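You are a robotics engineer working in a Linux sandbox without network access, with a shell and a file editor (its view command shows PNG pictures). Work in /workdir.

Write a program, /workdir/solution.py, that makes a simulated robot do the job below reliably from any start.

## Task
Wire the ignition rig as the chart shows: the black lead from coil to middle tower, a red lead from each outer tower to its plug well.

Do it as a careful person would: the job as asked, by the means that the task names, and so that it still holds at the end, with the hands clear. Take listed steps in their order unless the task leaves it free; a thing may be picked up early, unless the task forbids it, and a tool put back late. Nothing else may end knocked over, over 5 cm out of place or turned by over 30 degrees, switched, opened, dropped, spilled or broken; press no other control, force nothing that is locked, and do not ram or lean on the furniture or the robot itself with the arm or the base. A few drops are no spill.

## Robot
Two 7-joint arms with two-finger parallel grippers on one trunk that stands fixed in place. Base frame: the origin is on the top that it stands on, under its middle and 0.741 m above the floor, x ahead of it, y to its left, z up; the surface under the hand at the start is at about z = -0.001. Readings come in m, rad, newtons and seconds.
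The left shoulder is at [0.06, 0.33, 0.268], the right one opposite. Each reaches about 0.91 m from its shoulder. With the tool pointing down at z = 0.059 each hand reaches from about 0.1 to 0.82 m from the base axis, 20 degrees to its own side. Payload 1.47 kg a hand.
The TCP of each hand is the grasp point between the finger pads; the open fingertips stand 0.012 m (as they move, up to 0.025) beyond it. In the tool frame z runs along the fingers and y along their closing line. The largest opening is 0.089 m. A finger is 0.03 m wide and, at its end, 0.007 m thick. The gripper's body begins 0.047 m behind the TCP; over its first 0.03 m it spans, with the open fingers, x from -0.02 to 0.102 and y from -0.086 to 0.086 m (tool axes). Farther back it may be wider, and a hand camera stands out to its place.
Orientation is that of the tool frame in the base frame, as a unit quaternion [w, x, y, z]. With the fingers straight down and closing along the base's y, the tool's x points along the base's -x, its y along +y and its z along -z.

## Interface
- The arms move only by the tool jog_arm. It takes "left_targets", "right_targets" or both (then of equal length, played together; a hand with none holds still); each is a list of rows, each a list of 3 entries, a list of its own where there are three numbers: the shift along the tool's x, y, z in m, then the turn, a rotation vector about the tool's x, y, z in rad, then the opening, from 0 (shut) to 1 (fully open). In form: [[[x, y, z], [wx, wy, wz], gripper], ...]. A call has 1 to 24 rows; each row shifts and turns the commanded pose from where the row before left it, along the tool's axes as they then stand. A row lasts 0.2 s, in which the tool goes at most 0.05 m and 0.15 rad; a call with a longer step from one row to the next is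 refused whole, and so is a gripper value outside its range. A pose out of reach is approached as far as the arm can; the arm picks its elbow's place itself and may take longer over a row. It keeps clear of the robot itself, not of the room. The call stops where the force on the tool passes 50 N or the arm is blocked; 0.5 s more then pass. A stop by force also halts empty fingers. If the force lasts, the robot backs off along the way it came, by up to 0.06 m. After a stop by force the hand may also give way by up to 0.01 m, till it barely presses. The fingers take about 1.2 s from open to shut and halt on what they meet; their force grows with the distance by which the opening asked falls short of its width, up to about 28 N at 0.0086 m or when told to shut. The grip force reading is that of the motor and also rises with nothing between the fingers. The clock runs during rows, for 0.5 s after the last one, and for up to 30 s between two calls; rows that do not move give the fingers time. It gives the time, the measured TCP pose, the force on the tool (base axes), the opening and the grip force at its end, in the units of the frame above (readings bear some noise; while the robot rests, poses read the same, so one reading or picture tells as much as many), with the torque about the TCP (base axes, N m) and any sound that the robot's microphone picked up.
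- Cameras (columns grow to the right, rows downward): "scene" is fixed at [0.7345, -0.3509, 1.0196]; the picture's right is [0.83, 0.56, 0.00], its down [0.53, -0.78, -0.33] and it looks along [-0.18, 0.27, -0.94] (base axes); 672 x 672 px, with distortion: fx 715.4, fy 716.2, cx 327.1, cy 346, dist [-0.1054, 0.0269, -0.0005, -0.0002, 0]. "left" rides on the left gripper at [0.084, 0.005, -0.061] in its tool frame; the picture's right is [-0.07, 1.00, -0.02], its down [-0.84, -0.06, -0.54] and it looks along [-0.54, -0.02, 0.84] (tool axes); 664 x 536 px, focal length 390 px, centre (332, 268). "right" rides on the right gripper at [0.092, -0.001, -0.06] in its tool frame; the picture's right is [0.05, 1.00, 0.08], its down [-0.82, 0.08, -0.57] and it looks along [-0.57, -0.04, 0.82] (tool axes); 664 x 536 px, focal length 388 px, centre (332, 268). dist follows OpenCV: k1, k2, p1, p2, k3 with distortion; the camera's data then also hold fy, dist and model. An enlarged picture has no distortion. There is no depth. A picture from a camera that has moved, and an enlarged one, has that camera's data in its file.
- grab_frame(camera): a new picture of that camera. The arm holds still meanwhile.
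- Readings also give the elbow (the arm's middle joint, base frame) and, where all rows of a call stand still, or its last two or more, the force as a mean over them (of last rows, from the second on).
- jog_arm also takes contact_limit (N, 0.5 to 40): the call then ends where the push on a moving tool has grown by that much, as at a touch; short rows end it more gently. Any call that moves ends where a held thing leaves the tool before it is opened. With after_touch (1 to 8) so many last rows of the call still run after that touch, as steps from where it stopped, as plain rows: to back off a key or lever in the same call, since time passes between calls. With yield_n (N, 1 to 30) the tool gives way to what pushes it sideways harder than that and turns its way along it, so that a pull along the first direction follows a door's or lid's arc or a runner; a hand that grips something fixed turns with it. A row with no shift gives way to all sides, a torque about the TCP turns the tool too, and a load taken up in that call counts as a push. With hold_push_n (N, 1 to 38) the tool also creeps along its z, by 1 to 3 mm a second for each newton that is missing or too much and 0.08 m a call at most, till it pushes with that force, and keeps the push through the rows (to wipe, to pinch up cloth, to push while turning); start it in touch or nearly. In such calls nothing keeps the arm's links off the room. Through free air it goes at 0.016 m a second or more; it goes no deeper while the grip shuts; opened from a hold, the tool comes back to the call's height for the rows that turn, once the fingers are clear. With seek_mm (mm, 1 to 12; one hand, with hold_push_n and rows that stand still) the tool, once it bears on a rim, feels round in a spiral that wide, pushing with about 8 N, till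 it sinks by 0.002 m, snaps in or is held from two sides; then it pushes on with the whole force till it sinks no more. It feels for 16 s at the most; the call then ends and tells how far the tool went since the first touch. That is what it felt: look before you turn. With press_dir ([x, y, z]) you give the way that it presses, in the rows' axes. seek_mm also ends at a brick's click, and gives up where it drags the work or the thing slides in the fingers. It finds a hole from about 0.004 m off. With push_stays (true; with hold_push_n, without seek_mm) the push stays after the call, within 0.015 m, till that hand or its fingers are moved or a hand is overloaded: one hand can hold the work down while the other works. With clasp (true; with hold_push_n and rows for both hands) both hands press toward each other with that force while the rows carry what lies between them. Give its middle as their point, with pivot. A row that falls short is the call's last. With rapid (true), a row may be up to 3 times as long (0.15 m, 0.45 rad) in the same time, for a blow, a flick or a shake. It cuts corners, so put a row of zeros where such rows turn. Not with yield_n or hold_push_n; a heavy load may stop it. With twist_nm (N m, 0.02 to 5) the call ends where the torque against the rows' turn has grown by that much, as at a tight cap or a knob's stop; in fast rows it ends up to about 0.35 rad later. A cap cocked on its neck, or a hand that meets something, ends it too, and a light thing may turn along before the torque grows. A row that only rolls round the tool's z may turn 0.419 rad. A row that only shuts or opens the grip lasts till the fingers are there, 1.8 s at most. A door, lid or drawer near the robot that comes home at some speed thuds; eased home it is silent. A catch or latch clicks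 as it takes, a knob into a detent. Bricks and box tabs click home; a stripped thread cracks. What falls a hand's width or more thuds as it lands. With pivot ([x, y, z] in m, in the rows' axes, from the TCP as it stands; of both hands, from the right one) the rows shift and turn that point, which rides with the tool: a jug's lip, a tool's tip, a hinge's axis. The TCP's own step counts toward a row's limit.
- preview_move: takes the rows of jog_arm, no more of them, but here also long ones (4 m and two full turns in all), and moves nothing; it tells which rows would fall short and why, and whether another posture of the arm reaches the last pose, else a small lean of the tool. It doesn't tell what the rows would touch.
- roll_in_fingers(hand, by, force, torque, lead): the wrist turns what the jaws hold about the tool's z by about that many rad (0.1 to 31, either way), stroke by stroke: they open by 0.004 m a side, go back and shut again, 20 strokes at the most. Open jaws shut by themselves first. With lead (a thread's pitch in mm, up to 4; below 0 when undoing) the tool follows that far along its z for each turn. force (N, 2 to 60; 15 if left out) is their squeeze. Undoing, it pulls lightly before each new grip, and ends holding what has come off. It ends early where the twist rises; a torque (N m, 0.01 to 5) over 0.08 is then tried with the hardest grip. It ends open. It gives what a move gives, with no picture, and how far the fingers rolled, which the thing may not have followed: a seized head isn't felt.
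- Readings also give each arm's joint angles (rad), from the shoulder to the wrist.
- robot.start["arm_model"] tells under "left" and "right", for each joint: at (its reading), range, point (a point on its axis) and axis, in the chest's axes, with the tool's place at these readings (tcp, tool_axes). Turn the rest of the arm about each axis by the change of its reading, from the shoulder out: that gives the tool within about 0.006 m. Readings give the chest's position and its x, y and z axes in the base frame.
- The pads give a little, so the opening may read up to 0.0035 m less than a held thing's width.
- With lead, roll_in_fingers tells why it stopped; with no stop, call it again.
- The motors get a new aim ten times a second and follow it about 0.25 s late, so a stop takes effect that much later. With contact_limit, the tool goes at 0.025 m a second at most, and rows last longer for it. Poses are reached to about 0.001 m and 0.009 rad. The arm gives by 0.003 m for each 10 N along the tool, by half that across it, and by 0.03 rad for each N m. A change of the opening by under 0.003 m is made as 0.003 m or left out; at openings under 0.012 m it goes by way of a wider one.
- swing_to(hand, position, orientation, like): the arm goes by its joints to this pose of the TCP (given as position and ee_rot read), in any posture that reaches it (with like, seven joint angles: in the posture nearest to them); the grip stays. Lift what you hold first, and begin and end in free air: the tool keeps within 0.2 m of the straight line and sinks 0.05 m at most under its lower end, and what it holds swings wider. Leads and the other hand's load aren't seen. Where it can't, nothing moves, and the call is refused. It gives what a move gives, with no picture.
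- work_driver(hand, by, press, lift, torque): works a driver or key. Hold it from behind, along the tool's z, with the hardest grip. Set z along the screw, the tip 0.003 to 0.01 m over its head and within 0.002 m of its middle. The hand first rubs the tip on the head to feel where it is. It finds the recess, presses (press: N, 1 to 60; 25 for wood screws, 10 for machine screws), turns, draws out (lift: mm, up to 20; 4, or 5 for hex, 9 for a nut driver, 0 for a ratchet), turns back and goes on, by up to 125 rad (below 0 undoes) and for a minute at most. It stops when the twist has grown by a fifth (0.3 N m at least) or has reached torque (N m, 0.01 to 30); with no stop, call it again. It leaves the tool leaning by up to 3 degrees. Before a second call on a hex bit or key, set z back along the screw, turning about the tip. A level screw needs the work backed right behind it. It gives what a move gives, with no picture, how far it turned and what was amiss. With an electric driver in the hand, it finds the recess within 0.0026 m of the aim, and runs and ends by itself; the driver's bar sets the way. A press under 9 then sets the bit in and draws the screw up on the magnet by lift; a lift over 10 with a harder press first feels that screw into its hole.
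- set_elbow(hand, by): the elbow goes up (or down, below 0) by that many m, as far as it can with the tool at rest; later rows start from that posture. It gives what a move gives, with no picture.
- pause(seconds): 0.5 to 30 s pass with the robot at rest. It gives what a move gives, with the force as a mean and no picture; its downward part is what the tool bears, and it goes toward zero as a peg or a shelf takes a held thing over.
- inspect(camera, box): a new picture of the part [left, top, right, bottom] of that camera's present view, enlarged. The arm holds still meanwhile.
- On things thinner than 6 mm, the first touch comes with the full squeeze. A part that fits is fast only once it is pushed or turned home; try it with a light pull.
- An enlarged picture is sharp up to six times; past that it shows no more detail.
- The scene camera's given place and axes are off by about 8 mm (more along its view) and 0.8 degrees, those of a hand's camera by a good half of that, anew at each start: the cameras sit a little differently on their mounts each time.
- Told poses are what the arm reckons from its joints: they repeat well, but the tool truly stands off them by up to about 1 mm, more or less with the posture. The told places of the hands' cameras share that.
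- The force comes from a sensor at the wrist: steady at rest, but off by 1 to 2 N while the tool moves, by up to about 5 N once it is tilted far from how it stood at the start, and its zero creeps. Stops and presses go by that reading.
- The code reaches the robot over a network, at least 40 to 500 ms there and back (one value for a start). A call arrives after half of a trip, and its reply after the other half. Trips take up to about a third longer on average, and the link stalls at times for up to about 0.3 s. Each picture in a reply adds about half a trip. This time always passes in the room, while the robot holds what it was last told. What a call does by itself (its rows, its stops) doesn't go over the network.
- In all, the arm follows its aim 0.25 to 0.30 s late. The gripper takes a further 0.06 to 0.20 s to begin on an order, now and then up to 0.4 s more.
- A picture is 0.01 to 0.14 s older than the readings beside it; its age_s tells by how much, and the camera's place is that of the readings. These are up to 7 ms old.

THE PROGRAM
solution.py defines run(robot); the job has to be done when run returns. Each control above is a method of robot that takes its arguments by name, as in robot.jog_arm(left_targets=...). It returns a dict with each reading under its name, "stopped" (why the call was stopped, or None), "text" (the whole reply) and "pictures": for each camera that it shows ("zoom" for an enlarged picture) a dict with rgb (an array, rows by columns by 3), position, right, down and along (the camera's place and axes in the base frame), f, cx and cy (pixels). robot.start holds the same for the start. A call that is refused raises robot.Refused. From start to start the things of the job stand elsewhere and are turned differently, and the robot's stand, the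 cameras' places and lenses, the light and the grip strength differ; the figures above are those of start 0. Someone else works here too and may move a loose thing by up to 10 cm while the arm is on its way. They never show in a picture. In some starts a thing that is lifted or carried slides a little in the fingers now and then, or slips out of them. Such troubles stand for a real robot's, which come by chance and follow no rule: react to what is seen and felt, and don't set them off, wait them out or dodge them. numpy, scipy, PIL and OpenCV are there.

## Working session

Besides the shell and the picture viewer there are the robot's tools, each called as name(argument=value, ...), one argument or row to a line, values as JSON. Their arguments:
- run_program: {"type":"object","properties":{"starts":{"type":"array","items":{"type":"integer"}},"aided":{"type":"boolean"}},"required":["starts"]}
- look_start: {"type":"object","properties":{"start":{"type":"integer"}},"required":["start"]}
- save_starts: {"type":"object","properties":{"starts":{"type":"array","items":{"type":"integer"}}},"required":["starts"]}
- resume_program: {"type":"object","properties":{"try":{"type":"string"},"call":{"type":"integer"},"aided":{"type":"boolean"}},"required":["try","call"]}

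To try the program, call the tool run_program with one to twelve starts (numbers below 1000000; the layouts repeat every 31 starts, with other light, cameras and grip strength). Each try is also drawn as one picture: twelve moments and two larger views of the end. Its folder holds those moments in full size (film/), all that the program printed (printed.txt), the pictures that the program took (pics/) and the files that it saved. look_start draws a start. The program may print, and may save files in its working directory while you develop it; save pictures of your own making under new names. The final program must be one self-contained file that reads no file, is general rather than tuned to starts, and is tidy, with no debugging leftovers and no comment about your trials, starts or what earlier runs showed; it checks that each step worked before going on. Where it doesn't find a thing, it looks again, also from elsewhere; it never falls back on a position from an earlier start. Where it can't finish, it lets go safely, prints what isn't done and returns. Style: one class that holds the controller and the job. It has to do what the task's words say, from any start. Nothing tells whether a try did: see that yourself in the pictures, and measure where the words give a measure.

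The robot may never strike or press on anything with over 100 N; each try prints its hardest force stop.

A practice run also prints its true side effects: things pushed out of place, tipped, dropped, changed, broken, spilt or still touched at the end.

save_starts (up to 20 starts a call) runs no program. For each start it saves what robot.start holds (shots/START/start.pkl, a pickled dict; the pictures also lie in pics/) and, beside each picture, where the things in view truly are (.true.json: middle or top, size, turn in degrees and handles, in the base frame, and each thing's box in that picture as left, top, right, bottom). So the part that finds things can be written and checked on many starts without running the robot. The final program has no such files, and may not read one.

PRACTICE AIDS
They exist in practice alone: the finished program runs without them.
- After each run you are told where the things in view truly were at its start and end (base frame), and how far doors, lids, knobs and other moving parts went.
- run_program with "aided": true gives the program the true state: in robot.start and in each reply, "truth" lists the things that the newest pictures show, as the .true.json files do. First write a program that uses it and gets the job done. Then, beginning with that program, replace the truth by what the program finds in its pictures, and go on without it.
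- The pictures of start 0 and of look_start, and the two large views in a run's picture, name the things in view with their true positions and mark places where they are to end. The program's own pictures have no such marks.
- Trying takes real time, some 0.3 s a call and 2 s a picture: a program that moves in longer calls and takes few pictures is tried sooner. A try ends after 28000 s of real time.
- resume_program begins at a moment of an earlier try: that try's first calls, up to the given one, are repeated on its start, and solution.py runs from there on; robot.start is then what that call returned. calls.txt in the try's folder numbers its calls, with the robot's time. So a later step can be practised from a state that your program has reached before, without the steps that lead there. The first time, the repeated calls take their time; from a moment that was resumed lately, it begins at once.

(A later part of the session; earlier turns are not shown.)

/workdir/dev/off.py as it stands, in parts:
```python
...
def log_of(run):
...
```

```bash
cd /workdir && cat dev/ttrace.py dev/off.py dev/mkcache.py dev/harness.py dev/mk.py dev/run_full.py dev/ed.py dev/tags.py dev/say.sh; ls runs | tail -30
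```

```text
from tboots import *
import time
def trace(self, first, others):
    """Follow the cable from a boot through the views: the one of the others that it leads to, and its path."""
    count = 52
    step = CABLE_LENGTH[first.colour] / count
    maps = []
    for view in self.views:
        tint = np.minimum(view.tints[..., COLOURS.index(first.colour)], 0.9)
        wide = cv2.morphologyEx(tint, cv2.MORPH_OPEN, disc(12))
        maps.append(np.float32((cv2.GaussianBlur(tint, (0, 0), 1.5) - 0.35 * wide - 0.6) * view.tints[..., 3]))
    paths, ways, scores = (first.face - BOOT_LENGTH * first.axis)[None, None], -first.axis[None], np.zeros(1)
    found=[]
    for k in range(count + 3):
        parents = np.repeat(np.arange(len(paths)), 4000 // len(paths))
        bends = self.random.normal(0, 0.17, (len(parents), 3))
        ways = unit(ways[parents] + bends)
        points = paths[parents, -1] + step * ways
        seen = np.mean([self.sample(image, self.project(view, points)[0]) for view, image in zip(self.views, maps)], 0)
        scores = scores[parents] + seen - BEND * length(np.cross(bends, ways)) ** 2 - (self.rig_distance(points) < 0)
        order = np.argsort(-scores)
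        kept = order[np.sort(np.unique(np.round(points[order] / 0.003), axis=0, return_index=True)[1])[:400]]
        paths, ways, scores = np.hstack([paths[parents[kept]], points[kept, None]]), ways[kept], scores[kept]
        if k>count-5:
          for other in others:
            miss = length(paths[:, -1] - other.face + BOOT_LENGTH * other.axis) / 0.01 + length(ways - other.axis) / 0.5
            b=(scores - miss).argmax(); found.append(((scores-miss)[b]-scores.max(),miss[b],scores[b]/count,k-count+1,other,paths[b]))
    found.sort(key=lambda f:-f[0])
    return found
BEND=.8
if __name__=='__main__':
  for r in sys.argv[1:]:
    L,SS=surveys(r); C=pickle.load(open(f'/workdir/runs/{r}/boots.pkl','rb')); o1=[];o2=[]
    for ls in SS:
        js,vs=zip(*[tinted(r,L,l) for l in ls[:4]]); j=js[-1]; j.views=list(vs); P=list(j.plugged)
        if len(P)%2:
            F=trace(j,j.seated(P[-1]),C[ls[0]['call']])
            if not F: o1.append('none'); continue
            f=F[0]; g=[x for x in F if x[4] is not f[4]]
            T=truths(ls[:4]); e=min(length(t['centre']-j.middle(f[4])) for t in T)*1e3
            o1.append('%s%.1f/%d(%.0f)'%(P[-1][0],f[0],f[3],g[0][0] if g else -99)+('' if e<4 and f[0]>-2.5 else '!!%d e%.0f'%(ls[0]['call'],e)))
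        elif P:
            f=trace(j,j.seated(P[-2]),[j.seated(P[-1])])[0]; o2.append('%s%.1f/%d'%(P[-2][0],f[0],f[3]))
    print(r[-7:],*o1,'|',*o2,flush=True)
"""offline access to the program's methods on logged runs"""
import sys, glob, pickle, os, types, numpy as np, cv2
sys.path.insert(0,'/workdir/dev')
import common
src=''.join(open(f).read() for f in sorted(glob.glob('/workdir/src/*.py')))
S=types.ModuleType('S'); exec(compile(src,'/workdir/view/all.py','exec'),S.__dict__); open('/workdir/view/all.py','w').write(src)
globals().update({k:v for k,v in S.__dict__.items() if not k.startswith('__')})
np.set_printoptions(precision=3,suppress=True,linewidth=170)
class FakeRobot:
    class Refused(Exception): pass
    def __init__(s,start): s.start=start
def job_for(run,entry=None):
    n=int(run.rstrip('/').split('start')[-1])
    p=f'/workdir/runs/{run}/start.pkl'
    st=pickle.load(open(p,'rb')) if os.path.exists(p) else common.load(n%31)
    j=S.IgnitionJob(FakeRobot(st))
    if entry is not None:
        vars(j).update(pickle.loads(entry['state']))
        j.now[j.hand+'_joint angles']=entry['q']; j.now[j.hand+'_position']=entry['pose'][0]
        j.now[j.hand+'_ee_rot']=np.roll(S.Rotation.from_matrix(entry['pose'][1]).as_quat(),1); j.now[j.hand+'_grip_width']=entry['width']
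    return j
def log_of(run):
    L=pickle.load(open(f'/workdir/runs/{run}/log.pkl','rb'))
    files=sorted((f for f in glob.glob(f'/workdir/runs/{run}/pics/*.png') if not os.path.basename(f).startswith('000_')),key=lambda f:int(os.path.basename(f).split('_')[0]))
    P=[l for l in L if 'pic' in l]
    for l in P:
        if 'file' in l: l['file']=f'/workdir/runs/{run}/'+l['file']
    if P and 'file' not in P[0]:
        files=files[len(files)-len(P):]
        for l,f in zip(P,files): l['file']=f
    return L
def view_of(j,l,correct=True):
    v=j.as_view({**l['pic'],'rgb':cv2.imread(l['file'])[...,::-1].copy()})
    return j.corrected(v,j.mount_error.get(j.hand,np.zeros(6))) if correct and l['cam']!='scene' else v
"""cache found boots for the logged surveys"""
from tboots import *
for r in sys.argv[1:]:
    L,SS=surveys(r); out=[]
    for ls in SS:
        js,vs=zip(*[tinted(r,L,l) for l in ls[:4]]); j=js[-1]
        if len(j.plugged)%2: out.append((ls[0]['call'],j.find_boots(vs,list(j.plugged.values())[-1])))
    pickle.dump(dict(out),open(f'/workdir/runs/{r}/boots.pkl','wb'))


# ======================= development harness =======================
import pickle, time
class Dev(IgnitionJob):
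    def __init__(self, robot):
        self.log=[]; self.t0=time.time(); self.tag='start'; self.ncall=0; self.out=open('say.txt','w')
        pickle.dump(dict(robot.start),open('start.pkl','wb'))
        super().__init__(robot)
    def say(self,*a):
        print(f"[{self.ncall} t={self.now['t']:.0f} r={time.time()-self.t0:.0f} c={time.process_time():.0f}]",*a,file=self.out,flush=True)
    def call(self, control, **k):
        try: o=super().call(control,**k)
        except self.robot.Refused as e:
            self.say('REFUSED',control,e); raise
        self.ncall+=1
        if hasattr(self,'pg'):
            g,goal,F=self.pg; p,R=self.pose(); F=self.reading('contact_force')-F
            W=R@g.axes; self.trace.append('%.1f,%.1f,%.1f:%.0f,%.0f,%.0f'%(*((p+R@g.face-goal)*[1e3,1e3,0]@W)[:2],(p+R@g.face-goal)[2]*1e3,*(F*[1,1,0]@W)[:2],F[2]))
        if o.get('stopped') or o.get('heard') not in(None,'snap'): self.say(control,'STOP' if o.get('stopped') else '',str(o.get('stopped'))[:110],'| heard',o.get('heard'),'F',self.reading('contact_force'),'at',self.rr(self.pose()[0]))
        if control=='swing_to' and np.abs(self.reading('joint angles')-k['like']).max()>.35: self.say('SWING DIFFERS',np.round(k['like'],2),self.reading('joint angles'))
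        for name,p in (o.get('pictures') or {}).items():
            self.log.append(dict(call=self.ncall,tag=self.tag,name=name,cam=k.get('camera'),pic={a:b for a,b in p.items() if a!='rgb'},truth=o.get('truth'),pose=self.pose(),q=self.reading('joint angles'),width=float(self.reading('grip_width')),state=self.state()))
        return o
    def note(self,kind,**k): self.log.append(dict(kind=kind,call=self.ncall,pose=self.pose(),q=self.reading('joint angles'),width=float(self.reading('grip_width')),state=self.state(),**k))
    def mm(self,v): return np.round(np.asarray(v)*1000,1).tolist()
    def rr(self,v): return np.round(self.to_rig(v)*1000).astype(int).tolist()
    def state(self):
        return pickle.dumps({k:v for k,v in vars(self).items() if k not in('robot','now','log','t0','tag','ncall','out','views')})
    def dump(self):
        pickle.dump(self.log,open('log.pkl','wb'))
    def scene(self,P=None,size=.6):
        tag,self.tag=self.tag,'scene'
        v=self.as_view(self.robot.start['pictures']['scene']); H,W=v.rgb.shape[:2]
        q,d=self.project(v,self.from_rig((0,.05,.12)) if P is None else P); r=min(size/2*v.focal[0]/d,H/2-1,W/2-1); q=np.clip(q,r,np.array([W,H])-r)
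        o=self.call('inspect',camera='scene',box=[int(x) for x in(q[0]-r,q[1]-r,q[0]+r,q[1]+r)]); self.tag=tag; return o
    def calibrate(self):
        self.tag='calib'; ok=super().calibrate()
        self.say('calib',ok,self.hand,self.mm(self.rig_origin),round(np.degrees(bearing(self.rig_axes[:,0])),2),self.mm(self.mount_error.get(self.hand,0)))
        t=[x for l in self.log for x in (l.get('truth') or []) if x['name']=='ignition rig']
        if t: self.say('  rig err',self.mm(self.rig_origin-[*t[0]['centre'][:2],t[0]['foot_top_z'][0]]))
        return ok
    def spot_chart(self,view):
        s=super().spot_chart(view); self.say('chart',s and (self.rr(s[0]),round(float(s[1]),2))); return s
    def match_figures(self,*a):
        m=super().match_figures(*a); self.say(m.argmax(1)+1,m.max(1).round(2)); return m
    def read_chart(self):
        self.tag='chart'; return super().read_chart()
    def follow_rig(self):
        o=self.rig_origin; super().follow_rig()
        if length(o-self.rig_origin)>1e-6: self.say('RIG MOVED',self.mm(self.rig_origin-o))
    def look_round(self,boot):
        self.say('LOOK ROUND',boot.colour,self.rr(boot.face)); return super().look_round(boot)
    def take_stock(self):
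        n=set(self.plugged); super().take_stock()
        if n!=set(self.plugged): self.say('CAME OUT',n-set(self.plugged))
    def true_boot(self,P):
        t=[x for x in self.now.get('truth') or [] if 'boot' in x['name']]
        return min(t,key=lambda x:length(x['centre']-P)) if t else None
    def plan(self,choices,refused=()):
        self.note('plan',choices=choices); p=super().plan(choices,refused); r=self.rr
        self.say('PLAN',p.socket,r(p.boot.face),'c%.1f'%p.cost,'g%.0f/%.1f/%.0f'%(np.degrees(p.draft[1]),*p.draft[2:4]*1e3),'r%.0f'%np.degrees(p.draft[4]),'side%.0f'%np.degrees(wrapped(p.side-bearing(self.rig_axes[:,0]))),'' if p.boot.tied else r(p.landing)[:2])
        return p
    def can_follow(self,poses):
        ok=super().can_follow(poses)
        if not ok or self.ncall<45: self.say('preview',ok,self.now['text'][:200])
        return ok
    def press(self,grip,goal):
        p,R=self.pose(); at=np.round((p+R@grip.face-goal)@R@grip.axes*1e3,1).tolist(); self.trace=[]; self.pg=(grip,goal,self.reading('contact_force')); r=super().press(grip,goal); t=self.trace; del self.trace,self.pg
        self.say('press',r[0],at,'%.1f'%(r[1]*1e3),*(t if not r[0] else [len(t),t[0],t[-3] if len(t)>2 else ''])); return r

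    def pick(self,plan):
        self.tag='pick'; ok=super().pick(plan); ok or self.say('PICK FAILED',self.reading('grip_width')); return ok
    def carry(self,plan):
        self.tag='carry'; ok=super().carry(plan); ok or self.say('CARRY FAILED',self.reading('grip_width'),'dq %.2f'%abs(self.reading('joint angles')-plan.postures[-2]).max()); return ok
    def plug(self,plan):
        self.tag='plug'; self.note('plug',plan=plan); ok=super().plug(plan); p,R=self.pose()
        self.say('PLUGGED' if ok else 'PLUG FAILED',plan.socket); return ok
    def survey(self,*a):
        self.tag='survey'; return super().survey(*a)
    def free_ends(self,boots,colour,tied):
        B=super().free_ends(boots,colour,tied); self.dump()
        self.say('free',colour,tied,len(B),*[(self.rr(self.middle(b)),'t%d'%np.degrees(np.arccos(-b.axis[2])),'%.2f/%.2f'%(b.body,b.pin)) for b in B if tied or not self.lies_flat(b)],'TRUE',[(x['name'][0],self.rr(np.array(x['centre'])),x['tilt']) for x in self.now.get('truth') or [] if 'boot' in x['name'] and 2<x['tilt']<87])
        return B
    def confirm(self,boot):
        self.tag='confirm'; self.note('confirm',boot=boot); b=super().confirm(boot); t=self.true_boot(boot.face); self.tag='pick'
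        self.say('confirm',b and ('moved',self.mm(self.middle(b)-self.middle(boot)),'%.2f/%.2f'%(b.body,b.pin),'t%d'%np.degrees(np.arccos(-b.axis[2]))),t and ('err',self.mm(self.middle(b or boot)-t['centre']),t['tilt'])); return b
    def gauge(self,grip,colour):
        self.tag='gauge'; g=super().gauge(grip,colour); p,R=self.pose(); t=self.true_boot(p); self.tag='plug'
        self.say('gauge',g and (self.mm((g.face-grip.face)@grip.axes),'%.0fdeg %.2f/%.2f'%(np.degrees((g.axes[:,2]@grip.axes)[0]),g.body,g.pin)),t and g and ('err',self.mm((g.face-.012*g.axes[:,2]-R.T@(t['centre']-p))@grip.axes),'tilt',t['tilt'])); return g
    def let_go(self,*a,**k):
        r=super().let_go(*a,**k); self.scene(); return r
"""mk.py script [run call]: build solution.py, optionally with the state of an earlier run at a call"""
import sys,glob,pickle,base64,zlib,numpy as np
out=''.join(open(f).read() for f in sorted(glob.glob('/workdir/src/*.py')))+open('/workdir/dev/harness.py').read()
if len(sys.argv)>2:
    run,call=sys.argv[2],int(sys.argv[3])
    L=[l for l in pickle.load(open(f'/workdir/runs/{run}/log.pkl','rb')) if l['call']<=call]
    st=pickle.load(open(f'/workdir/runs/{run}/start.pkl','rb'))
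    pics={k:{**p,'rgb':np.zeros_like(p['rgb'])} for k,p in st['pictures'].items()}
    plans=[l['plan'] for l in L if 'plan' in l]
    out+='\nSAVED=%r\n'%base64.b64encode(zlib.compress(pickle.dumps((L[-1]['state'],pics,plans[-1] if plans else None,call))))
    out+='''
def restore(cls,robot):
    import base64,zlib
    state,pics,plan,call=pickle.loads(zlib.decompress(base64.b64decode(SAVED)))
    robot.start['pictures']=pics
    j=cls(robot); vars(j).update(pickle.loads(state)); j.ncall=call
    return j,plan
'''
out+=open('/workdir/dev/'+sys.argv[1]).read()
open('/workdir/solution.py','w').write(out)
def run(robot):
    j=Dev(robot)
    try: j.work()
    finally: j.dump()
def sub(f,a,b):
    p='/workdir/'+(f if '/' in f else 'src/'+f); s=open(p).read(); assert s.count(a)==1,(f,a[:60],s.count(a)); open(p,'w').write(s.replace(a,b))
def meth(f,name,new):
    """replace a whole method"""
    import re
    p='/workdir/'+(f if '/' in f else 'src/'+f); s=open(p).read()
    m=re.search(r'(    @staticmethod\n)?    def '+name+r'\(.*?(?=\n    (def |@|# ---)|\Z)',s,re.S); assert m,name
    tail=s[m.end():]
    open(p,'w').write(s[:m.start()]+new.rstrip('\n')+('\n' if tail else '\n\n')+tail if new else s[:m.start()]+tail.lstrip('\n'))
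"""tags.py cols scale run:tag[:i,j,..] ..."""
from off import *
n=int(sys.argv[1]); sc=float(sys.argv[2]); ims=[]
for a in sys.argv[3:]:
    r,tag,*sel=a.split(':'); L=[l for l in log_of(r) if 'pic' in l]
    L=[l for l in L if l['tag']==tag] if not tag[0].isdigit() else [l for l in L if str(l['call']) in tag.split(',')]
    if sel: L=[L[int(i)] for i in sel[0].split(',') if int(i)<len(L)]
    for l in L:
        im=cv2.resize(cv2.imread(l['file'])[...,::-1],None,fx=sc,fy=sc,interpolation=cv2.INTER_AREA if sc<1 else cv2.INTER_CUBIC)
        cv2.putText(im,f"{r} {l['call']}",(3,14),0,.45,(0,255,0),1); ims.append(im)
common.grid(ims,n,'/workdir/view/m.png')
#!/bin/bash
# say.sh run [width]
sed -e 's/stopped in row \([0-9]*\) ([a-z]* hand): /r\1 /' -e 's/the force on the tool changed by as much as was asked[^|]*/touch /' -e 's/it sank and bears again[^|]*/sank /' -e 's/; the commanded[^|]*/ /' -e 's/ r=[0-9]* c=[0-9]*//' -e 's/jog_arm STOP //' -e 's/| heard None//' -e "s/'//g" -e 's/, /,/g' /workdir/runs/$1/say.txt | cut -c1-${2:-200}
011_start2
011_start9
012_start0
012_start12
012_start2
012_start9
013_start0
014_start0
014_start1
014_start12
014_start2
014_start3
014_start9
015_start0
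015_start12
015_start2
015_start26
016_start10
016_start11
016_start13
016_start14
016_start17
016_start19
016_start20
016_start21
016_start5
016_start6
016_start7
016_start8
017_start13
```

```bash
cd /workdir && cat src/*.py > solution.py && python -c "import solution" && wc solution.py && awk 'length>110' solution.py | wc -l
```

```text
 1301  8533 72455 solution.py
4
```

```bash
cd /workdir && cat dev/tboots.py dev/common.py dev/tg2.py dev/dry.py; dev/say.sh 016_start11 220
```

```text
from off import *
import time
def surveys(r):
    L=[l for l in log_of(r) if 'pic' in l]; out=[]; cur=[]
    for l in L+[dict(tag='')]:
        if l['tag']=='survey': cur.append(l)
        elif cur: out.append(cur); cur=[]
    return L,out
def tinted(r,L,l,mask=True):
    j=job_for(r,l)
    if j.hand not in j.grey: j.take_grey(view_of(j,L[0]))
    return j,j.add_tints(view_of(j,l))
def truths(ls):
    T={tuple(x['centre']):x for l in ls for x in l['truth'] or [] if 'boot' in x['name']}
    out=[]
    for t in T.values():
        if all(length(np.array(t['centre'])-o['centre'])>.004 for o in out): out.append(t)
    return out
def report(j,B,T,c):
    T=[t for t in T if t['name'].startswith(c) and min(length(t['centre']-j.socket(n)-.012*UP) for n in SOCKETS)>.006]
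    ok=[];bad=[];used=[]
    for b in B:
        t=min(T,key=lambda t:length(t['centre']-j.middle(b))) if T else None; e=length(t['centre']-j.middle(b))*1000 if T else 99
        if e<6: ok.append('%.2f/%.2f:%.1f'%(b.body,b.pin,e)+('(t%d %d)'%(t['tilt'],np.degrees(np.arccos(-b.axis[2]))) if t['tilt']<85 else '')); used.append(t)
        else: bad.append('%.2f/%.2f%s'%(b.body,b.pin,(j.to_rig(j.middle(b))*1000).round().astype(int).tolist()))
    sc=lambda s:2*float(s[:4])+float(s.split('/')[1][:4])
    if os.environ.get('BRIEF'): ok=[s for s in ok if sc(s)<1.7]; bad=[s for s in bad if sc(s)>1.35]
    miss=['| MISS %s t%d'%((j.to_rig(np.array(t['centre']))*1000).round(),t['tilt']) for t in T if t not in used]
    if ok or bad or miss: print('  ',j.label,c,*ok,'| FALSE' if bad else '',*bad[:4],*miss,flush=True)
if __name__=='__main__':
  for r in sys.argv[1:]:
    r,*sel=r.split(':'); L,SS=surveys(r)
    for ls in [SS[int(i)] for i in sel[0].split(',')] if sel else SS:
        js,vs=zip(*[tinted(r,L,l) for l in ls]); j=js[-1]; T=truths(ls); j.label=(r,ls[0]['call'])
        for c in COLOURS: report(j,j.find_boots(vs,c),T,c)
import cv2, numpy as np, pickle, json, glob, os
def starts():
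    return sorted(int(os.path.basename(p)) for p in glob.glob('/workdir/shots/*') if os.path.exists(p+'/start.pkl'))
def load(i): return pickle.load(open(f'/workdir/shots/{i}/start.pkl','rb'))
def truth(i,cam='scene'): return json.load(open(f'/workdir/shots/{i}/pics/000_{cam}.true.json'))['things']
def project(p,P):
    P=np.asarray(P,float); d=P-p['position']
    x=d@np.array(p['right']); y=d@np.array(p['down']); z=d@np.array(p['along'])
    x=x/z;y=y/z
    if p.get('dist') is not None:
        k1,k2,p1,p2,k3=p['dist']; r=x*x+y*y; g=1+k1*r+k2*r*r+k3*r**3
        x,y=x*g+2*p1*x*y+p2*(r+2*x*x), y*g+p1*(r+2*y*y)+2*p2*x*y
    return np.stack([p['cx']+p['f']*x,p['cy']+p.get('fy',p['f'])*y],-1)
def rect(p,o,u,v,nu,nv):
    a,b=np.meshgrid(np.arange(nu),np.arange(nv))
    P=np.array(o)+a[...,None]*np.array(u)+b[...,None]*np.array(v)
    m=project(p,P).astype(np.float32)
    return cv2.remap(p['rgb'],m[...,0],m[...,1],cv2.INTER_CUBIC)
def grid(ims,n,path):
    h=max(i.shape[0] for i in ims); w=max(i.shape[1] for i in ims)
    out=np.zeros((h*((len(ims)+n-1)//n),w*n,3),np.uint8)
    for k,i in enumerate(ims):
        if i.ndim==2: i=np.dstack([i]*3)
        out[k//n*h:k//n*h+i.shape[0],k%n*w:k%n*w+i.shape[1]]=i
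    cv2.imwrite(path,out[...,::-1])
def pic(path):
    path=path.replace('.png','')
    p={k:(np.array(v) if isinstance(v,list) else v) for k,v in json.load(open(path+'.json')).items()}
    p['rgb']=cv2.imread(path+'.png')[...,::-1].copy(); return p
def ray(p,uv):
    d=p['along']+p['right']*(uv[0]-p['cx'])/p['f']+p['down']*(uv[1]-p['cy'])/p.get('fy',p['f']); return d/np.linalg.norm(d)
from gdata import *
def evaluate(C,show=False):
    E=[]
    for c in C:
        j=c.j; g0=c.plan.grip
        j.picture=lambda *a,c=c,j=j: view_of(j,c.l)
        if not hasattr(c.plan,'draft'): c.plan.draft=np.zeros(3)
        j.random=np.random.default_rng(0)
        g=j.gauge(g0,c.plan.boot.colour); R=c.l['pose'][1]
        e=((g.face-.012*g.axes[:,2])-(g0.face-.012*g0.axes[:,2]))@g0.axes-c.off
        W=j.upright(c.plan.side); tl=np.degrees((R@g.axes[:,2])@W)[:2]
        E.append([*e*1e3,tl[0],length(tl)-c.tilt,c.tilt,np.degrees(c.plan.draft[1]),c.plan.boot.colour=='black',g.body,g.pin,c.first,c.l['call'],int(c.run.split('start')[1])])
    E=np.array(E); F=E[E[:,5]<2]
    print('mean',F[:,:4].mean(0),'std',F[:,:4].std(0),'mad',1.48*np.median(abs(F[:,:4]-np.median(F[:,:4],0)),0),'max',abs(F[:,:4]).max(0))
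    if show: print(E[(abs(E[:,0])>1.6)|(abs(E[:,4])>3)|(E[:,5]>4)].round(1))
    return E
if __name__=='__main__': E=evaluate(cases(RUNS+['012_start0','012_start2']),True); print(np.sort(E[:,8])[:10],np.sort(E[:,9])[:10])
"""dry.py starts...: plan the whole job on the true layout with predicted landings"""
from off import *
import time
from tplan import lying
def rig_of(i):
    j=S.IgnitionJob(FakeRobot(common.load(i)))
    j.spot_rig([j.as_view(p) for p in j.robot.start['pictures'].values()]); j.rig_origin[2]=.008
    j.hand='right' if j.rig_origin[1]<0 else 'left'
    j.chart=j.from_rig(np.array([*itertools.product(np.arange(-.3,.22,.03),[.5,.55],np.arange(0,.27,.03))]))
    return j
def desc(j,p):
    if p is None: return 'NONE'
    yaw=bearing(j.rig_axes[:,0]); own=p.boot.tied
    soft=j.clearance(*j.hand_balls(p.places,p.axes),own)[1].min(); arm=j.clearance(*j.arm_balls(p.postures),own)[1].min()
    r=lambda v:(j.to_rig(v)*1000).round().astype(int).tolist()
    return ' '.join(map(str,['%6s'%p.socket,r(p.boot.face),'c%.1f'%p.cost,'g%.0f/%.1f/%.0f'%(np.degrees(p.draft[1]),*p.draft[2:4]*1e3),'r%.0f'%np.degrees(p.draft[4]),'side%.0f'%np.degrees(wrapped(p.side-yaw)),[r(w[:3])+np.round(w[3:],1).tolist() for w in p.draft[7:17].reshape(2,5)],'soft %.0f %.0f'%(soft*1e3,arm*1e3),'' if own else r(p.landing)[:2]])).replace(', ',',')
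if __name__=='__main__':
  for i in map(int,sys.argv[1:]):
    j=rig_of(i); print('==',i,j.hand,j.rig_origin,np.degrees(bearing(j.rig_axes[:,0])).round())
    leads={'black':[(.096,-.16,.16)],'red':[(.123,-.325,.155),(.177,-.325,.155),(.150,-.155,.325),(.204,-.155,.325)]}
    for colour,ends in [("black", ("coil", "middle")), ("red", ("D", "2")), ("red", ("A", "1")),("red", ("B", "3")), ("red", ("C", "4"))]:
        if colour=='red' and ends[0] in os.environ.get('REV',''): ends=ends[::-1]
        B=[(lying(j,n,*e,colour),(n,a,b)) for n,a,b in leads[colour] for e in((a,b),(b,a))]
        t=time.time(); p=j.plan([(b,name) for b,_ in B for name in ends[:2 if colour=='black' else 1]])
        if p.cost>9 and colour=='red':
            p2=j.plan([(b,ends[1]) for b,_ in B])
            if p2.cost+3<p.cost: p=p2
        print(desc(j,p))
        if not p: break
        leads[colour].remove([l for b,l in B if b is p.boot][0]); j.plugged[p.socket]=colour
        s=j.socket(p.socket); d=(p.landing-s)*[1,1,0]; r=np.clip(length(d),.17,.24)
        f=s+unit(d)*(r if colour=='red' else .2); f[2]=j.rig_origin[2]+(.014 if colour=='red' else .12)
        b=Record(colour=colour,face=f,axis=unit(unit(d)*.6-UP),tied=p.socket,other_end=s)
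        j.arches[p.socket]=j.arch(j.seated(p.socket),b)
        q=j.plan([(b,[e for e in ends if e!=p.socket][0])]); print(desc(j,q))
        if not q: break
        j.plugged[q.socket]=colour; j.arches[p.socket]=j.arch(j.seated(p.socket),j.seated(q.socket))
[7 t=12] chart ([116,542,136],0.12)
[10 t=20] chart ([104,543,140],0.12)
[10 t=20] [1 3 4 2] [0.83 0.91 0.92 0.86]
[25 t=46] calib True right [538.1,-212.0,1.2] 6.37 [-3.7,-1.3,-5.0,-1.2,-4.8,6.1]
[25 t=46]   rig err [0.1,0.0,0.2]
[37 t=62] free black None 2 TRUE []
[37 t=62] PLAN middle [172,96,9] c2.8 g8/6.2/2 r1 side-110 [5,150]
[40 t=76] preview True every row is in reach
[41 t=76] confirm (moved,[0.0,0.1,-0.2],0.86/0.84,t90) (err,[0.4,0.1,0.7],90)
[43 t=81] r6 touch  F [-0.3 -0.2  0.6] at [151,97,33]
[47 t=88] r2 touch  F [ 0.1 -0.1 -0.3] at [151,95,31]
[56 t=106] gauge ([0.7,0.1,0.2],1deg 0.56/0.84) (err,[0.1,0.6,-0.1],tilt,1)
[65 t=120] press True [0.6,-0.4,-19.1] -0.7 8 0.5,-0.2,13.7:1,1,3 0.6,0.1,3.8:3,3,19
[65 t=120] PLUGGED middle
[80 t=142] free black middle 1 ([121,225,131],t46,0.72/0.68) TRUE [(b,[121,225,131],47)]
[80 t=142] PLAN coil [122,233,123] c1.9 g25/12.3/2 r87 side111 
[84 t=156] confirm (moved,[0.1,0.1,-0.1],0.75/0.79,t47) (err,[0.3,-0.2,0.3],47)
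[90 t=169] gauge ([-0.1,0.0,0.8],0deg 0.84/0.81) (err,[0.5,-0.4,0.2],tilt,0)
[99 t=183] press True [0.2,1.0,-19.0] -0.6 8 -0.1,0.2,13.8:1,-2,4 0.5,-0.2,3.9:1,-3,13
[99 t=183] PLUGGED coil
[114 t=204] free red None 8 TRUE []
[114 t=204] PLAN D [167,177,8] c5.9 g60/6.2/-5 r0 side-102 [-173,152]
[118 t=221] confirm (moved,[-0.0,-0.4,0.5],0.90/0.75,t90) (err,[0.7,-0.6,0.7],90)
[125 t=238] gauge ([-0.6,0.3,-0.1],1deg 0.83/0.83) (err,[-0.2,0.6,0.5],tilt,1)
[135 t=253] press True [0.5,0.1,-19.0] -0.4 9 0.1,-0.5,14.0:-0,1,3 0.2,0.5,3.8:2,5,20
[135 t=253] PLUGGED D
[150 t=275] free red D 1 ([-90,154,27],t14,0.70/0.39) TRUE [(r,[-91,154,28],16)]
[150 t=275] PLAN 2 [-92,157,15] c1.5 g34/14.0/4 r-5 side113 
[154 t=289] confirm (moved,[-0.1,0.0,0.3],0.78/0.69,t15) (err,[0.4,0.4,-0.7],16)
[160 t=301] gauge ([-0.1,0.2,-0.3],-0deg 0.85/0.78) (err,[0.3,0.3,0.4],tilt,1)
[168 t=314] press True [0.2,0.3,-19.0] -0.6 7 -0.1,0.1,12.5:-1,-1,1 -0.2,0.3,3.8:-0,-5,24
[168 t=314] PLUGGED 2
[183 t=334] free red None 6 TRUE []
[183 t=334] PLAN A [-337,123,8] c7.8 g40/6.0/-6 r-1 side135 [171,128]
[187 t=351] confirm (moved,[-0.6,-0.2,0.4],0.89/0.84,t90) (err,[0.1,-0.2,0.7],90)
[193 t=365] gauge ([0.6,0.1,-0.1],2deg 0.80/0.84) (err,[-0.1,0.1,-0.1],tilt,2)
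[197 t=372] press False [-0.2,0.5,-19.4] 13.7 -0.3,0.2,14.0:1,-3,5 -0.1,0.1,13.7:1,-2,6 0.0,0.2,12.9:-0,-1,-1
[199 t=373] gauge ([0.3,-0.2,0.1],2deg 0.80/0.84) (err,[0.4,-0.0,-0.2],tilt,0)
[209 t=389] press True [2.0,-0.4,-18.9] -1.3 9 0.0,-0.3,13.9:-2,-1,3 0.0,-0.1,3.8:2,-5,24
[209 t=389] PLUGGED A
[225 t=413] free red A 1 ([192,141,10],t86,0.65/0.71) TRUE []
[225 t=413] PLAN 1 [204,143,9] c4.2 g28/9.1/4 r0 side113 
[229 t=429] confirm (moved,[0.4,0.0,-1.2],0.75/0.84,t90) (err,[0.8,-0.4,-0.3],87)
[231 t=433] r6 touch  F [0.6 0.5 0.1] at [173,138,36]
[234 t=437] r2 touch  F [-0.3  0.1  0.8] at [173,138,35]
[238 t=450] jog_arm  None | heard thud,thud F [-1.8  0.9  0.3] at [-197,18,121]
[240 t=452] gauge ([-0.1,-0.0,-0.4],-2deg 0.86/0.83) (err,[-0.1,0.4,0.2],tilt,2)
[248 t=464] press True [0.3,0.5,-18.3] -0.9 7 -0.5,0.1,13.5:-1,-1,1 -0.6,0.1,1.4:-0,-3,14
[248 t=464] PLUGGED 1
[263 t=486] free red None 2 TRUE []
[263 t=486] PLAN B [-166,207,9] c3.7 g12/6.3/2 r0 side145 [167,197]
[267 t=502] confirm (moved,[-0.6,0.1,-0.0],0.89/0.84,t90) (err,[0.1,0.6,0.7],90)
[273 t=516] gauge ([0.2,-0.2,0.9],0deg 0.73/0.83) (err,[0.2,-0.6,-0.3],tilt,1)
[282 t=530] press True [0.4,0.1,-19.1] -0.8 8 0.4,-0.2,12.6:-0,-0,1 0.4,-0.4,3.6:3,-3,20
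[282 t=530] PLUGGED B
[298 t=554] free red B 0 TRUE [(r,[185,169,11],73)]
[298 t=554] LOOK ROUND red [-205,-120,50]
[311 t=582] free red B 0 TRUE [(r,[185,169,11],73)]
[311 t=582] LOOK ROUND red [94,-45,130]
[323 t=606] free red B 0 TRUE [(r,[185,169,11],73)]
[335 t=636] free red B 0 TRUE [(r,[185,169,11],73)]
[335 t=636] LOOK ROUND red [-280,-283,55]
[347 t=669] free red B 0 TRUE [(r,[185,169,11],73)]
[359 t=702] free red B 0 TRUE [(r,[185,169,11],73)]
[359 t=702] LOOK ROUND red [56,-27,175]
[371 t=727] free red B 0 TRUE [(r,[185,169,11],73)]
[371 t=727] LOOK ROUND red [50,-29,172]
[383 t=754] free red B 0 TRUE [(r,[185,169,11],73)]
[395 t=783] free red B 0 TRUE [(r,[185,169,11],73)]
[407 t=813] free red B 0 TRUE [(r,[185,169,11],73)]
[407 t=813] LOOK ROUND red [49,-31,167]
[419 t=839] free red B 0 TRUE [(r,[185,169,11],73)]
[419 t=839] LOOK ROUND red [56,-27,174]
[431 t=867] free red B 0 TRUE [(r,[185,169,11],73)]
[443 t=896] free red B 0 TRUE [(r,[185,169,11],73)]
[455 t=926] free red B 0 TRUE [(r,[185,169,11],73)]
[455 t=926] LOOK ROUND red [57,-27,177]
[467 t=953] free red B 0 TRUE [(r,[185,169,11],73)]
[467 t=953] LOOK ROUND red [50,-30,168]
[480 t=981] free red B 0 TRUE [(r,[185,169,11],73)]
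[492 t=1009] free red B 0 TRUE [(r,[185,169,11],73)]
[504 t=1040] free red B 0 TRUE [(r,[185,169,11],73)]
[504 t=1040] LOOK ROUND red [54,-27,176]
[516 t=1065] free red B 0 TRUE [(r,[185,169,11],73)]
[516 t=1065] LOOK ROUND red [49,-31,166]
[528 t=1091] free red B 0 TRUE [(r,[185,169,11],73)]
[540 t=1120] free red B 0 TRUE [(r,[185,169,11],73)]
[552 t=1152] free red B 0 TRUE [(r,[185,169,11],73)]
[552 t=1152] LOOK ROUND red [72,-7,144]
[564 t=1178] free red B 0 TRUE [(r,[185,169,11],73)]
[564 t=1178] LOOK ROUND red [34,-49,113]
[578 t=1207] free red B 0 TRUE [(r,[185,169,11],73)]
[591 t=1237] free red B 0 TRUE [(r,[185,169,11],73)]
[603 t=1267] free red B 0 TRUE [(r,[185,169,11],73)]
[603 t=1267] LOOK ROUND red [80,-30,222]
[615 t=1293] free red B 0 TRUE [(r,[185,169,11],73)]
[615 t=1293] LOOK ROUND red [77,-15,196]
[627 t=1318] free red B 0 TRUE [(r,[185,169,11],73)]
[639 t=1348] free red B 0 TRUE [(r,[185,169,11],73)]
```

```bash
cd /workdir && for r in runs/014_* runs/016_*; do b=$(basename $r); echo "== $b $(grep -o 'calib True [a-z]*' $r/say.txt)"; dev/say.sh $b 200 | grep -E "PLAN [ABCD] |free red [ABCD] " | sed -e 's/^\[[0-9]* t=[0-9]*\] //' -e 's/TRUE.*//' | awk '/^PLAN/{p=$0; n=0} /^free/{ if(n==0) print p " => " $4 " " $5; n++}' ; done
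```

```text
== 014_start0 calib True right
PLAN D [-337,122,8] c5.1 g37/6.7/-6 r0 side-126 [172,134] => 1 ([298,115,27],t9,0.82/0.43)
PLAN A [-337,177,8] c7.7 g38/6.0/-6 r-2 side135 [167,177] => 1 ([165,184,8],t84,0.80/0.81)
PLAN B [-167,157,8] c4.5 g11/5.4/3 r0 side143 [181,144] => 1 ([172,94,18],t51,0.87/0.70)
PLAN C [337,192,8] c10.7 g57/5.9/-2 r0 side88 [-173,240] => 1 ([-156,228,10],t50,0.87/0.68)
== 014_start1 calib True right
PLAN D [167,177,9] c5.5 g60/6.9/-2 r1 side-75 [-141,161] => 1 ([-97,156,25],t16,0.77/0.41)
PLAN A [-337,124,8] c7.4 g37/6.4/-6 r0 side135 [167,128] => 1 ([208,136,28],t4,0.70/0.26)
PLAN B [-167,205,9] c3.7 g59/7.0/-5 r0 side144 [153,204] => 1 ([166,135,12],t88,0.80/0.77)
PLAN C [336,151,8] c5.0 g57/6.7/-6 r-0 side79 [-168,152] => 1 ([-165,123,22],t38,0.86/0.58)
== 014_start12 calib True right
PLAN D [-336,123,8] c5.3 g36/5.0/-5 r6 side-135 [171,134] => 1 ([282,100,27],t22,0.82/0.78)
PLAN A [-336,176,8] c7.1 g37/6.1/-6 r-3 side135 [168,176] => 1 ([207,185,27],t13,0.59/0.40)
PLAN B [337,150,9] c3.1 g58/6.9/-6 r-1 side56 [-143,150] => 1 ([-163,145,27],t12,0.78/0.49)
PLAN C [338,205,8] c4.3 g60/7.0/-3 r0 side70 [-141,206] => 1 ([-174,172,22],t41,0.80/0.66)
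== 014_start2 calib True left
PLAN D [-167,204,8] c4.4 g60/6.0/-1 r-0 side-109 [183,151] => 0 
PLAN A [-166,150,8] c7.5 g35/5.9/-6 r1 side135 [178,149] => 1 ([119,137,14],t85,0.77/0.50)
PLAN B [167,180,8] c2.7 g13/6.7/5 r0 side68 [-145,152] => 1 ([-137,110,22],t30,0.74/0.53)
PLAN C [166,122,8] c3.6 g6/5.9/5 r-0 side75 [-127,129] => 1 ([-101,66,27],t11,0.71/0.25)
== 014_start3 calib True left
PLAN D [-338,176,8] c4.1 g60/6.2/-6 r-1 side-118 [136,171] => 1 ([175,179,26],t8,0.65/0.42)
PLAN A [-167,204,8] c7.9 g39/6.2/-6 r0 side135 [193,176] => 1 ([190,142,19],t57,0.60/0.80)
PLAN B [167,123,8] c4.0 g9/5.1/4 r2 side58 [-156,140] => 1 ([-173,158,28],t14,0.70/0.35)
PLAN C [346,150,7] c4.3 g41/6.2/-5 r-0 side56 [-80,164] => 1 ([-71,102,26],t22,0.77/0.69)
== 014_start9 calib True left
PLAN D [-189,147,8] c4.1 g60/6.3/-3 r0 side-127 [127,151] => 1 ([253,145,27],t15,0.89/0.63)
PLAN A [-166,203,8] c7.5 g38/6.0/-4 r0 side135 [179,188] => 1 ([139,243,18],t23,0.83/0.38)
PLAN B [168,177,8] c3.6 g60/6.3/-3 r0 side55 [-137,162] => 1 ([-130,113,24],t35,0.81/0.72)
PLAN C [168,123,8] c4.9 g39/6.4/-6 r0 side55 [-135,146] => 1 ([-122,117,27],t5,0.80/0.42)
== 016_start10 calib True left
PLAN D [-166,204,8] c3.8 g12/6.9/3 r0 side-76 [173,162] => 1 ([-1,239,16],t35,0.90/0.64)
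PLAN A [-166,150,8] c7.8 g36/5.7/-4 r-3 side135 [188,156] => 1 ([166,149,10],t81,0.78/0.84)
PLAN B [168,190,8] c3.6 g45/6.8/-6 r0 side58 [-133,161] => 1 ([-126,114,24],t32,0.83/0.73)
PLAN C [167,123,8] c4.9 g38/6.1/-5 r2 side71 [-138,143] => 1 ([-115,92,27],t15,0.88/0.57)
== 016_start11 calib True right
PLAN D [167,177,8] c5.9 g60/6.2/-5 r0 side-102 [-173,152] => 1 ([-90,154,27],t14,0.70/0.39)
PLAN A [-337,123,8] c7.8 g40/6.0/-6 r-1 side135 [171,128] => 1 ([192,141,10],t86,0.65/0.71)
PLAN B [-166,207,9] c3.7 g12/6.3/2 r0 side145 [167,197] => 0 
== 016_start13 calib True right
PLAN D [167,178,8] c6.0 g60/6.5/-3 r-0 side-101 [-175,155] => 1 ([-97,155,26],t17,0.69/0.48)
PLAN A [-337,123,8] c7.9 g37/6.8/-3 r0 side135 [168,125] => 0 
== 016_start14 calib True right
PLAN D [-336,123,8] c5.2 g35/7.0/-5 r0 side-127 [171,134] => 1 ([253,110,25],t20,0.82/0.48)
PLAN A [-336,177,8] c7.4 g39/7.0/-6 r-1 side138 [167,177] => 0 
== 016_start17 calib True left
PLAN D [-334,177,8] c3.3 g57/7.0/-3 r0 side-101 [168,177] => 1 ([276,149,26],t28,0.75/0.80)
PLAN A [-165,204,8] c7.3 g41/6.8/-4 r-1 side137 [172,190] => 0 
PLAN B [168,124,9] c3.1 g11/7.0/2 r1 side55 [-176,119] => 1 ([-155,78,26],t23,0.84/0.75)
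PLAN C [338,150,8] c3.4 g60/6.5/-2 r-0 side49 [-96,152] => 1 ([-117,143,27],t11,0.76/0.39)
== 016_start19 calib True left
PLAN D [-167,204,9] c3.2 g60/7.1/-3 r0 side-123 [187,179] => 1 ([227,170,24],t30,0.79/0.63)
PLAN A [-167,150,9] c6.8 g40/7.0/-4 r1 side137 [175,150] => 1 ([212,168,10],t73,0.84/0.59)
PLAN B [166,127,7] c3.2 g9/5.8/3 r1 side62 [-122,143] => 1 ([-102,81,23],t37,0.78/0.50)
PLAN C [158,162,7] c4.0 g9/5.0/-3 r0 side73 [-92,142] => 1 ([-87,76,27],t13,0.72/0.26)
== 016_start20 calib True left
PLAN D [-167,223,8] c3.6 g60/6.6/-5 r0 side-124 [172,204] => 1 ([249,191,25],t22,0.74/0.43)
PLAN A [-168,160,9] c7.3 g39/7.0/-3 r0 side137 [184,163] => 0 
PLAN B [157,178,8] c3.0 g10/5.8/2 r0 side62 [-113,153] => 1 ([-113,117,23],t36,0.65/0.59)
PLAN C [169,117,7] c4.6 g8/4.0/5 r6 side65 [-110,145] => 1 ([-93,103,26],t30,0.71/0.51)
== 016_start21 calib True left
PLAN D [-167,204,8] c4.2 g11/6.1/2 r0 side-104 [199,167] => 1 ([203,200,26],t21,0.81/0.56)
PLAN A [-337,178,8] c7.7 g46/6.8/-4 r0 side138 [167,180] => 1 ([228,199,26],t25,0.77/0.30)
PLAN B [337,150,8] c3.5 g60/6.4/-6 r0 side55 [-167,150] => 1 ([-222,150,25],t36,0.72/0.32)
PLAN C [167,127,7] c3.5 g10/5.0/4 r2 side68 [-100,142] => 1 ([-64,61,25],t23,0.72/0.64)
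== 016_start5 calib True right
PLAN D [-338,177,8] c4.9 g47/6.5/-5 r0 side-130 [167,177] => 1 ([190,169,28],t8,0.71/0.49)
PLAN A [-167,204,8] c7.5 g39/6.2/-5 r-2 side136 [169,174] => 1 ([164,158,28],t10,0.62/0.48)
PLAN B [-337,123,8] c3.2 g60/7.0/-5 r0 side137 [187,138] => 1 ([268,134,28],t1,0.59/0.48)
PLAN C [336,150,8] c3.7 g59/6.4/-6 r0 side68 [-102,151] => 1 ([-97,137,10],t79,0.82/0.70)
== 016_start6 calib True left
PLAN D [-338,176,8] c4.0 g60/6.3/-4 r0 side-116 [167,180] => 1 ([299,170,25],t28,0.63/0.73)
PLAN A [-167,149,8] c7.4 g38/6.1/-5 r0 side135 [176,151] => 1 ([109,167,13],t67,0.76/0.76)
PLAN B [337,204,7] c3.8 g10/5.4/2 r0 side50 [-135,199] => 1 ([-120,162,28],t10,0.71/0.60)
PLAN C [167,123,9] c3.8 g10/5.6/0 r3 side55 [-153,133] => 1 ([-188,102,26],t31,0.57/0.41)
== 016_start7 calib True right
PLAN D [167,177,8] c6.6 g58/6.5/-3 r0 side-88 [-167,155] => 1 ([-42,209,27],t15,0.70/0.44)
PLAN A [-336,123,8] c7.4 g38/5.7/-4 r-6 side134 [169,126] => 0 
PLAN B [-167,205,8] c4.0 g10/5.6/5 r0 side142 [167,174] => 1 ([163,149,21],t45,0.72/0.54)
PLAN C [336,151,9] c4.2 g58/7.3/-5 r-2 side80 [-145,152] => 1 ([-140,133,15],t60,0.80/0.63)
== 016_start8 calib True right
PLAN D [-337,178,8] c3.9 g14/6.7/4 r3 side-112 [167,177] => 1 ([192,167,27],t4,0.67/0.25)
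PLAN A [-311,134,9] c7.2 g36/6.1/-4 r-4 side135 [165,132] => 0 
PLAN B [-166,151,9] c3.1 g60/7.0/-5 r-1 side142 [171,154] => 1 ([212,139,24],t30,0.78/0.40)
PLAN C [-167,204,8] c7.2 g55/6.7/-6 r0 side106 [232,172] => 1 ([245,131,20],t40,0.79/0.56)
```

```bash
cd /workdir/dev && export OMP_NUM_THREADS=1 && python - <<'E'
from off import *
L=[l for l in log_of('016_start11') if 'pic' in l and 205<l['call']<256]
print([(l['call'],l['tag'],round(l['width'],4)) for l in L])
E
sed -n 228,242p ../runs/016_start11/calls.txt | cut -c1-220; python tags.py 3 0.9 016_start11:213,216,219,222,225,229
```

```text
[(212, 'scene', 0.0248), (216, 'survey', 0.0248), (219, 'survey', 0.0248), (222, 'survey', 0.0248), (225, 'survey', 0.0248), (229, 'confirm', 0.0248), (240, 'gauge', 0.0168), (251, 'scene', 0.0256), (254, 'survey', 0.0256)]
228 429.0 s preview_move
229 429.4 s inspect
230 431.3 s jog_arm
231 433.4 s jog_arm
232 434.6 s jog_arm
233 436.1 s jog_arm
234 437.3 s jog_arm
235 440.0 s jog_arm
236 441.7 s jog_arm
237 444.8 s jog_arm
238 450.5 s jog_arm
239 451.6 s jog_arm
240 452.1 s inspect
241 453.8 s jog_arm
242 455.2 s jog_arm
```

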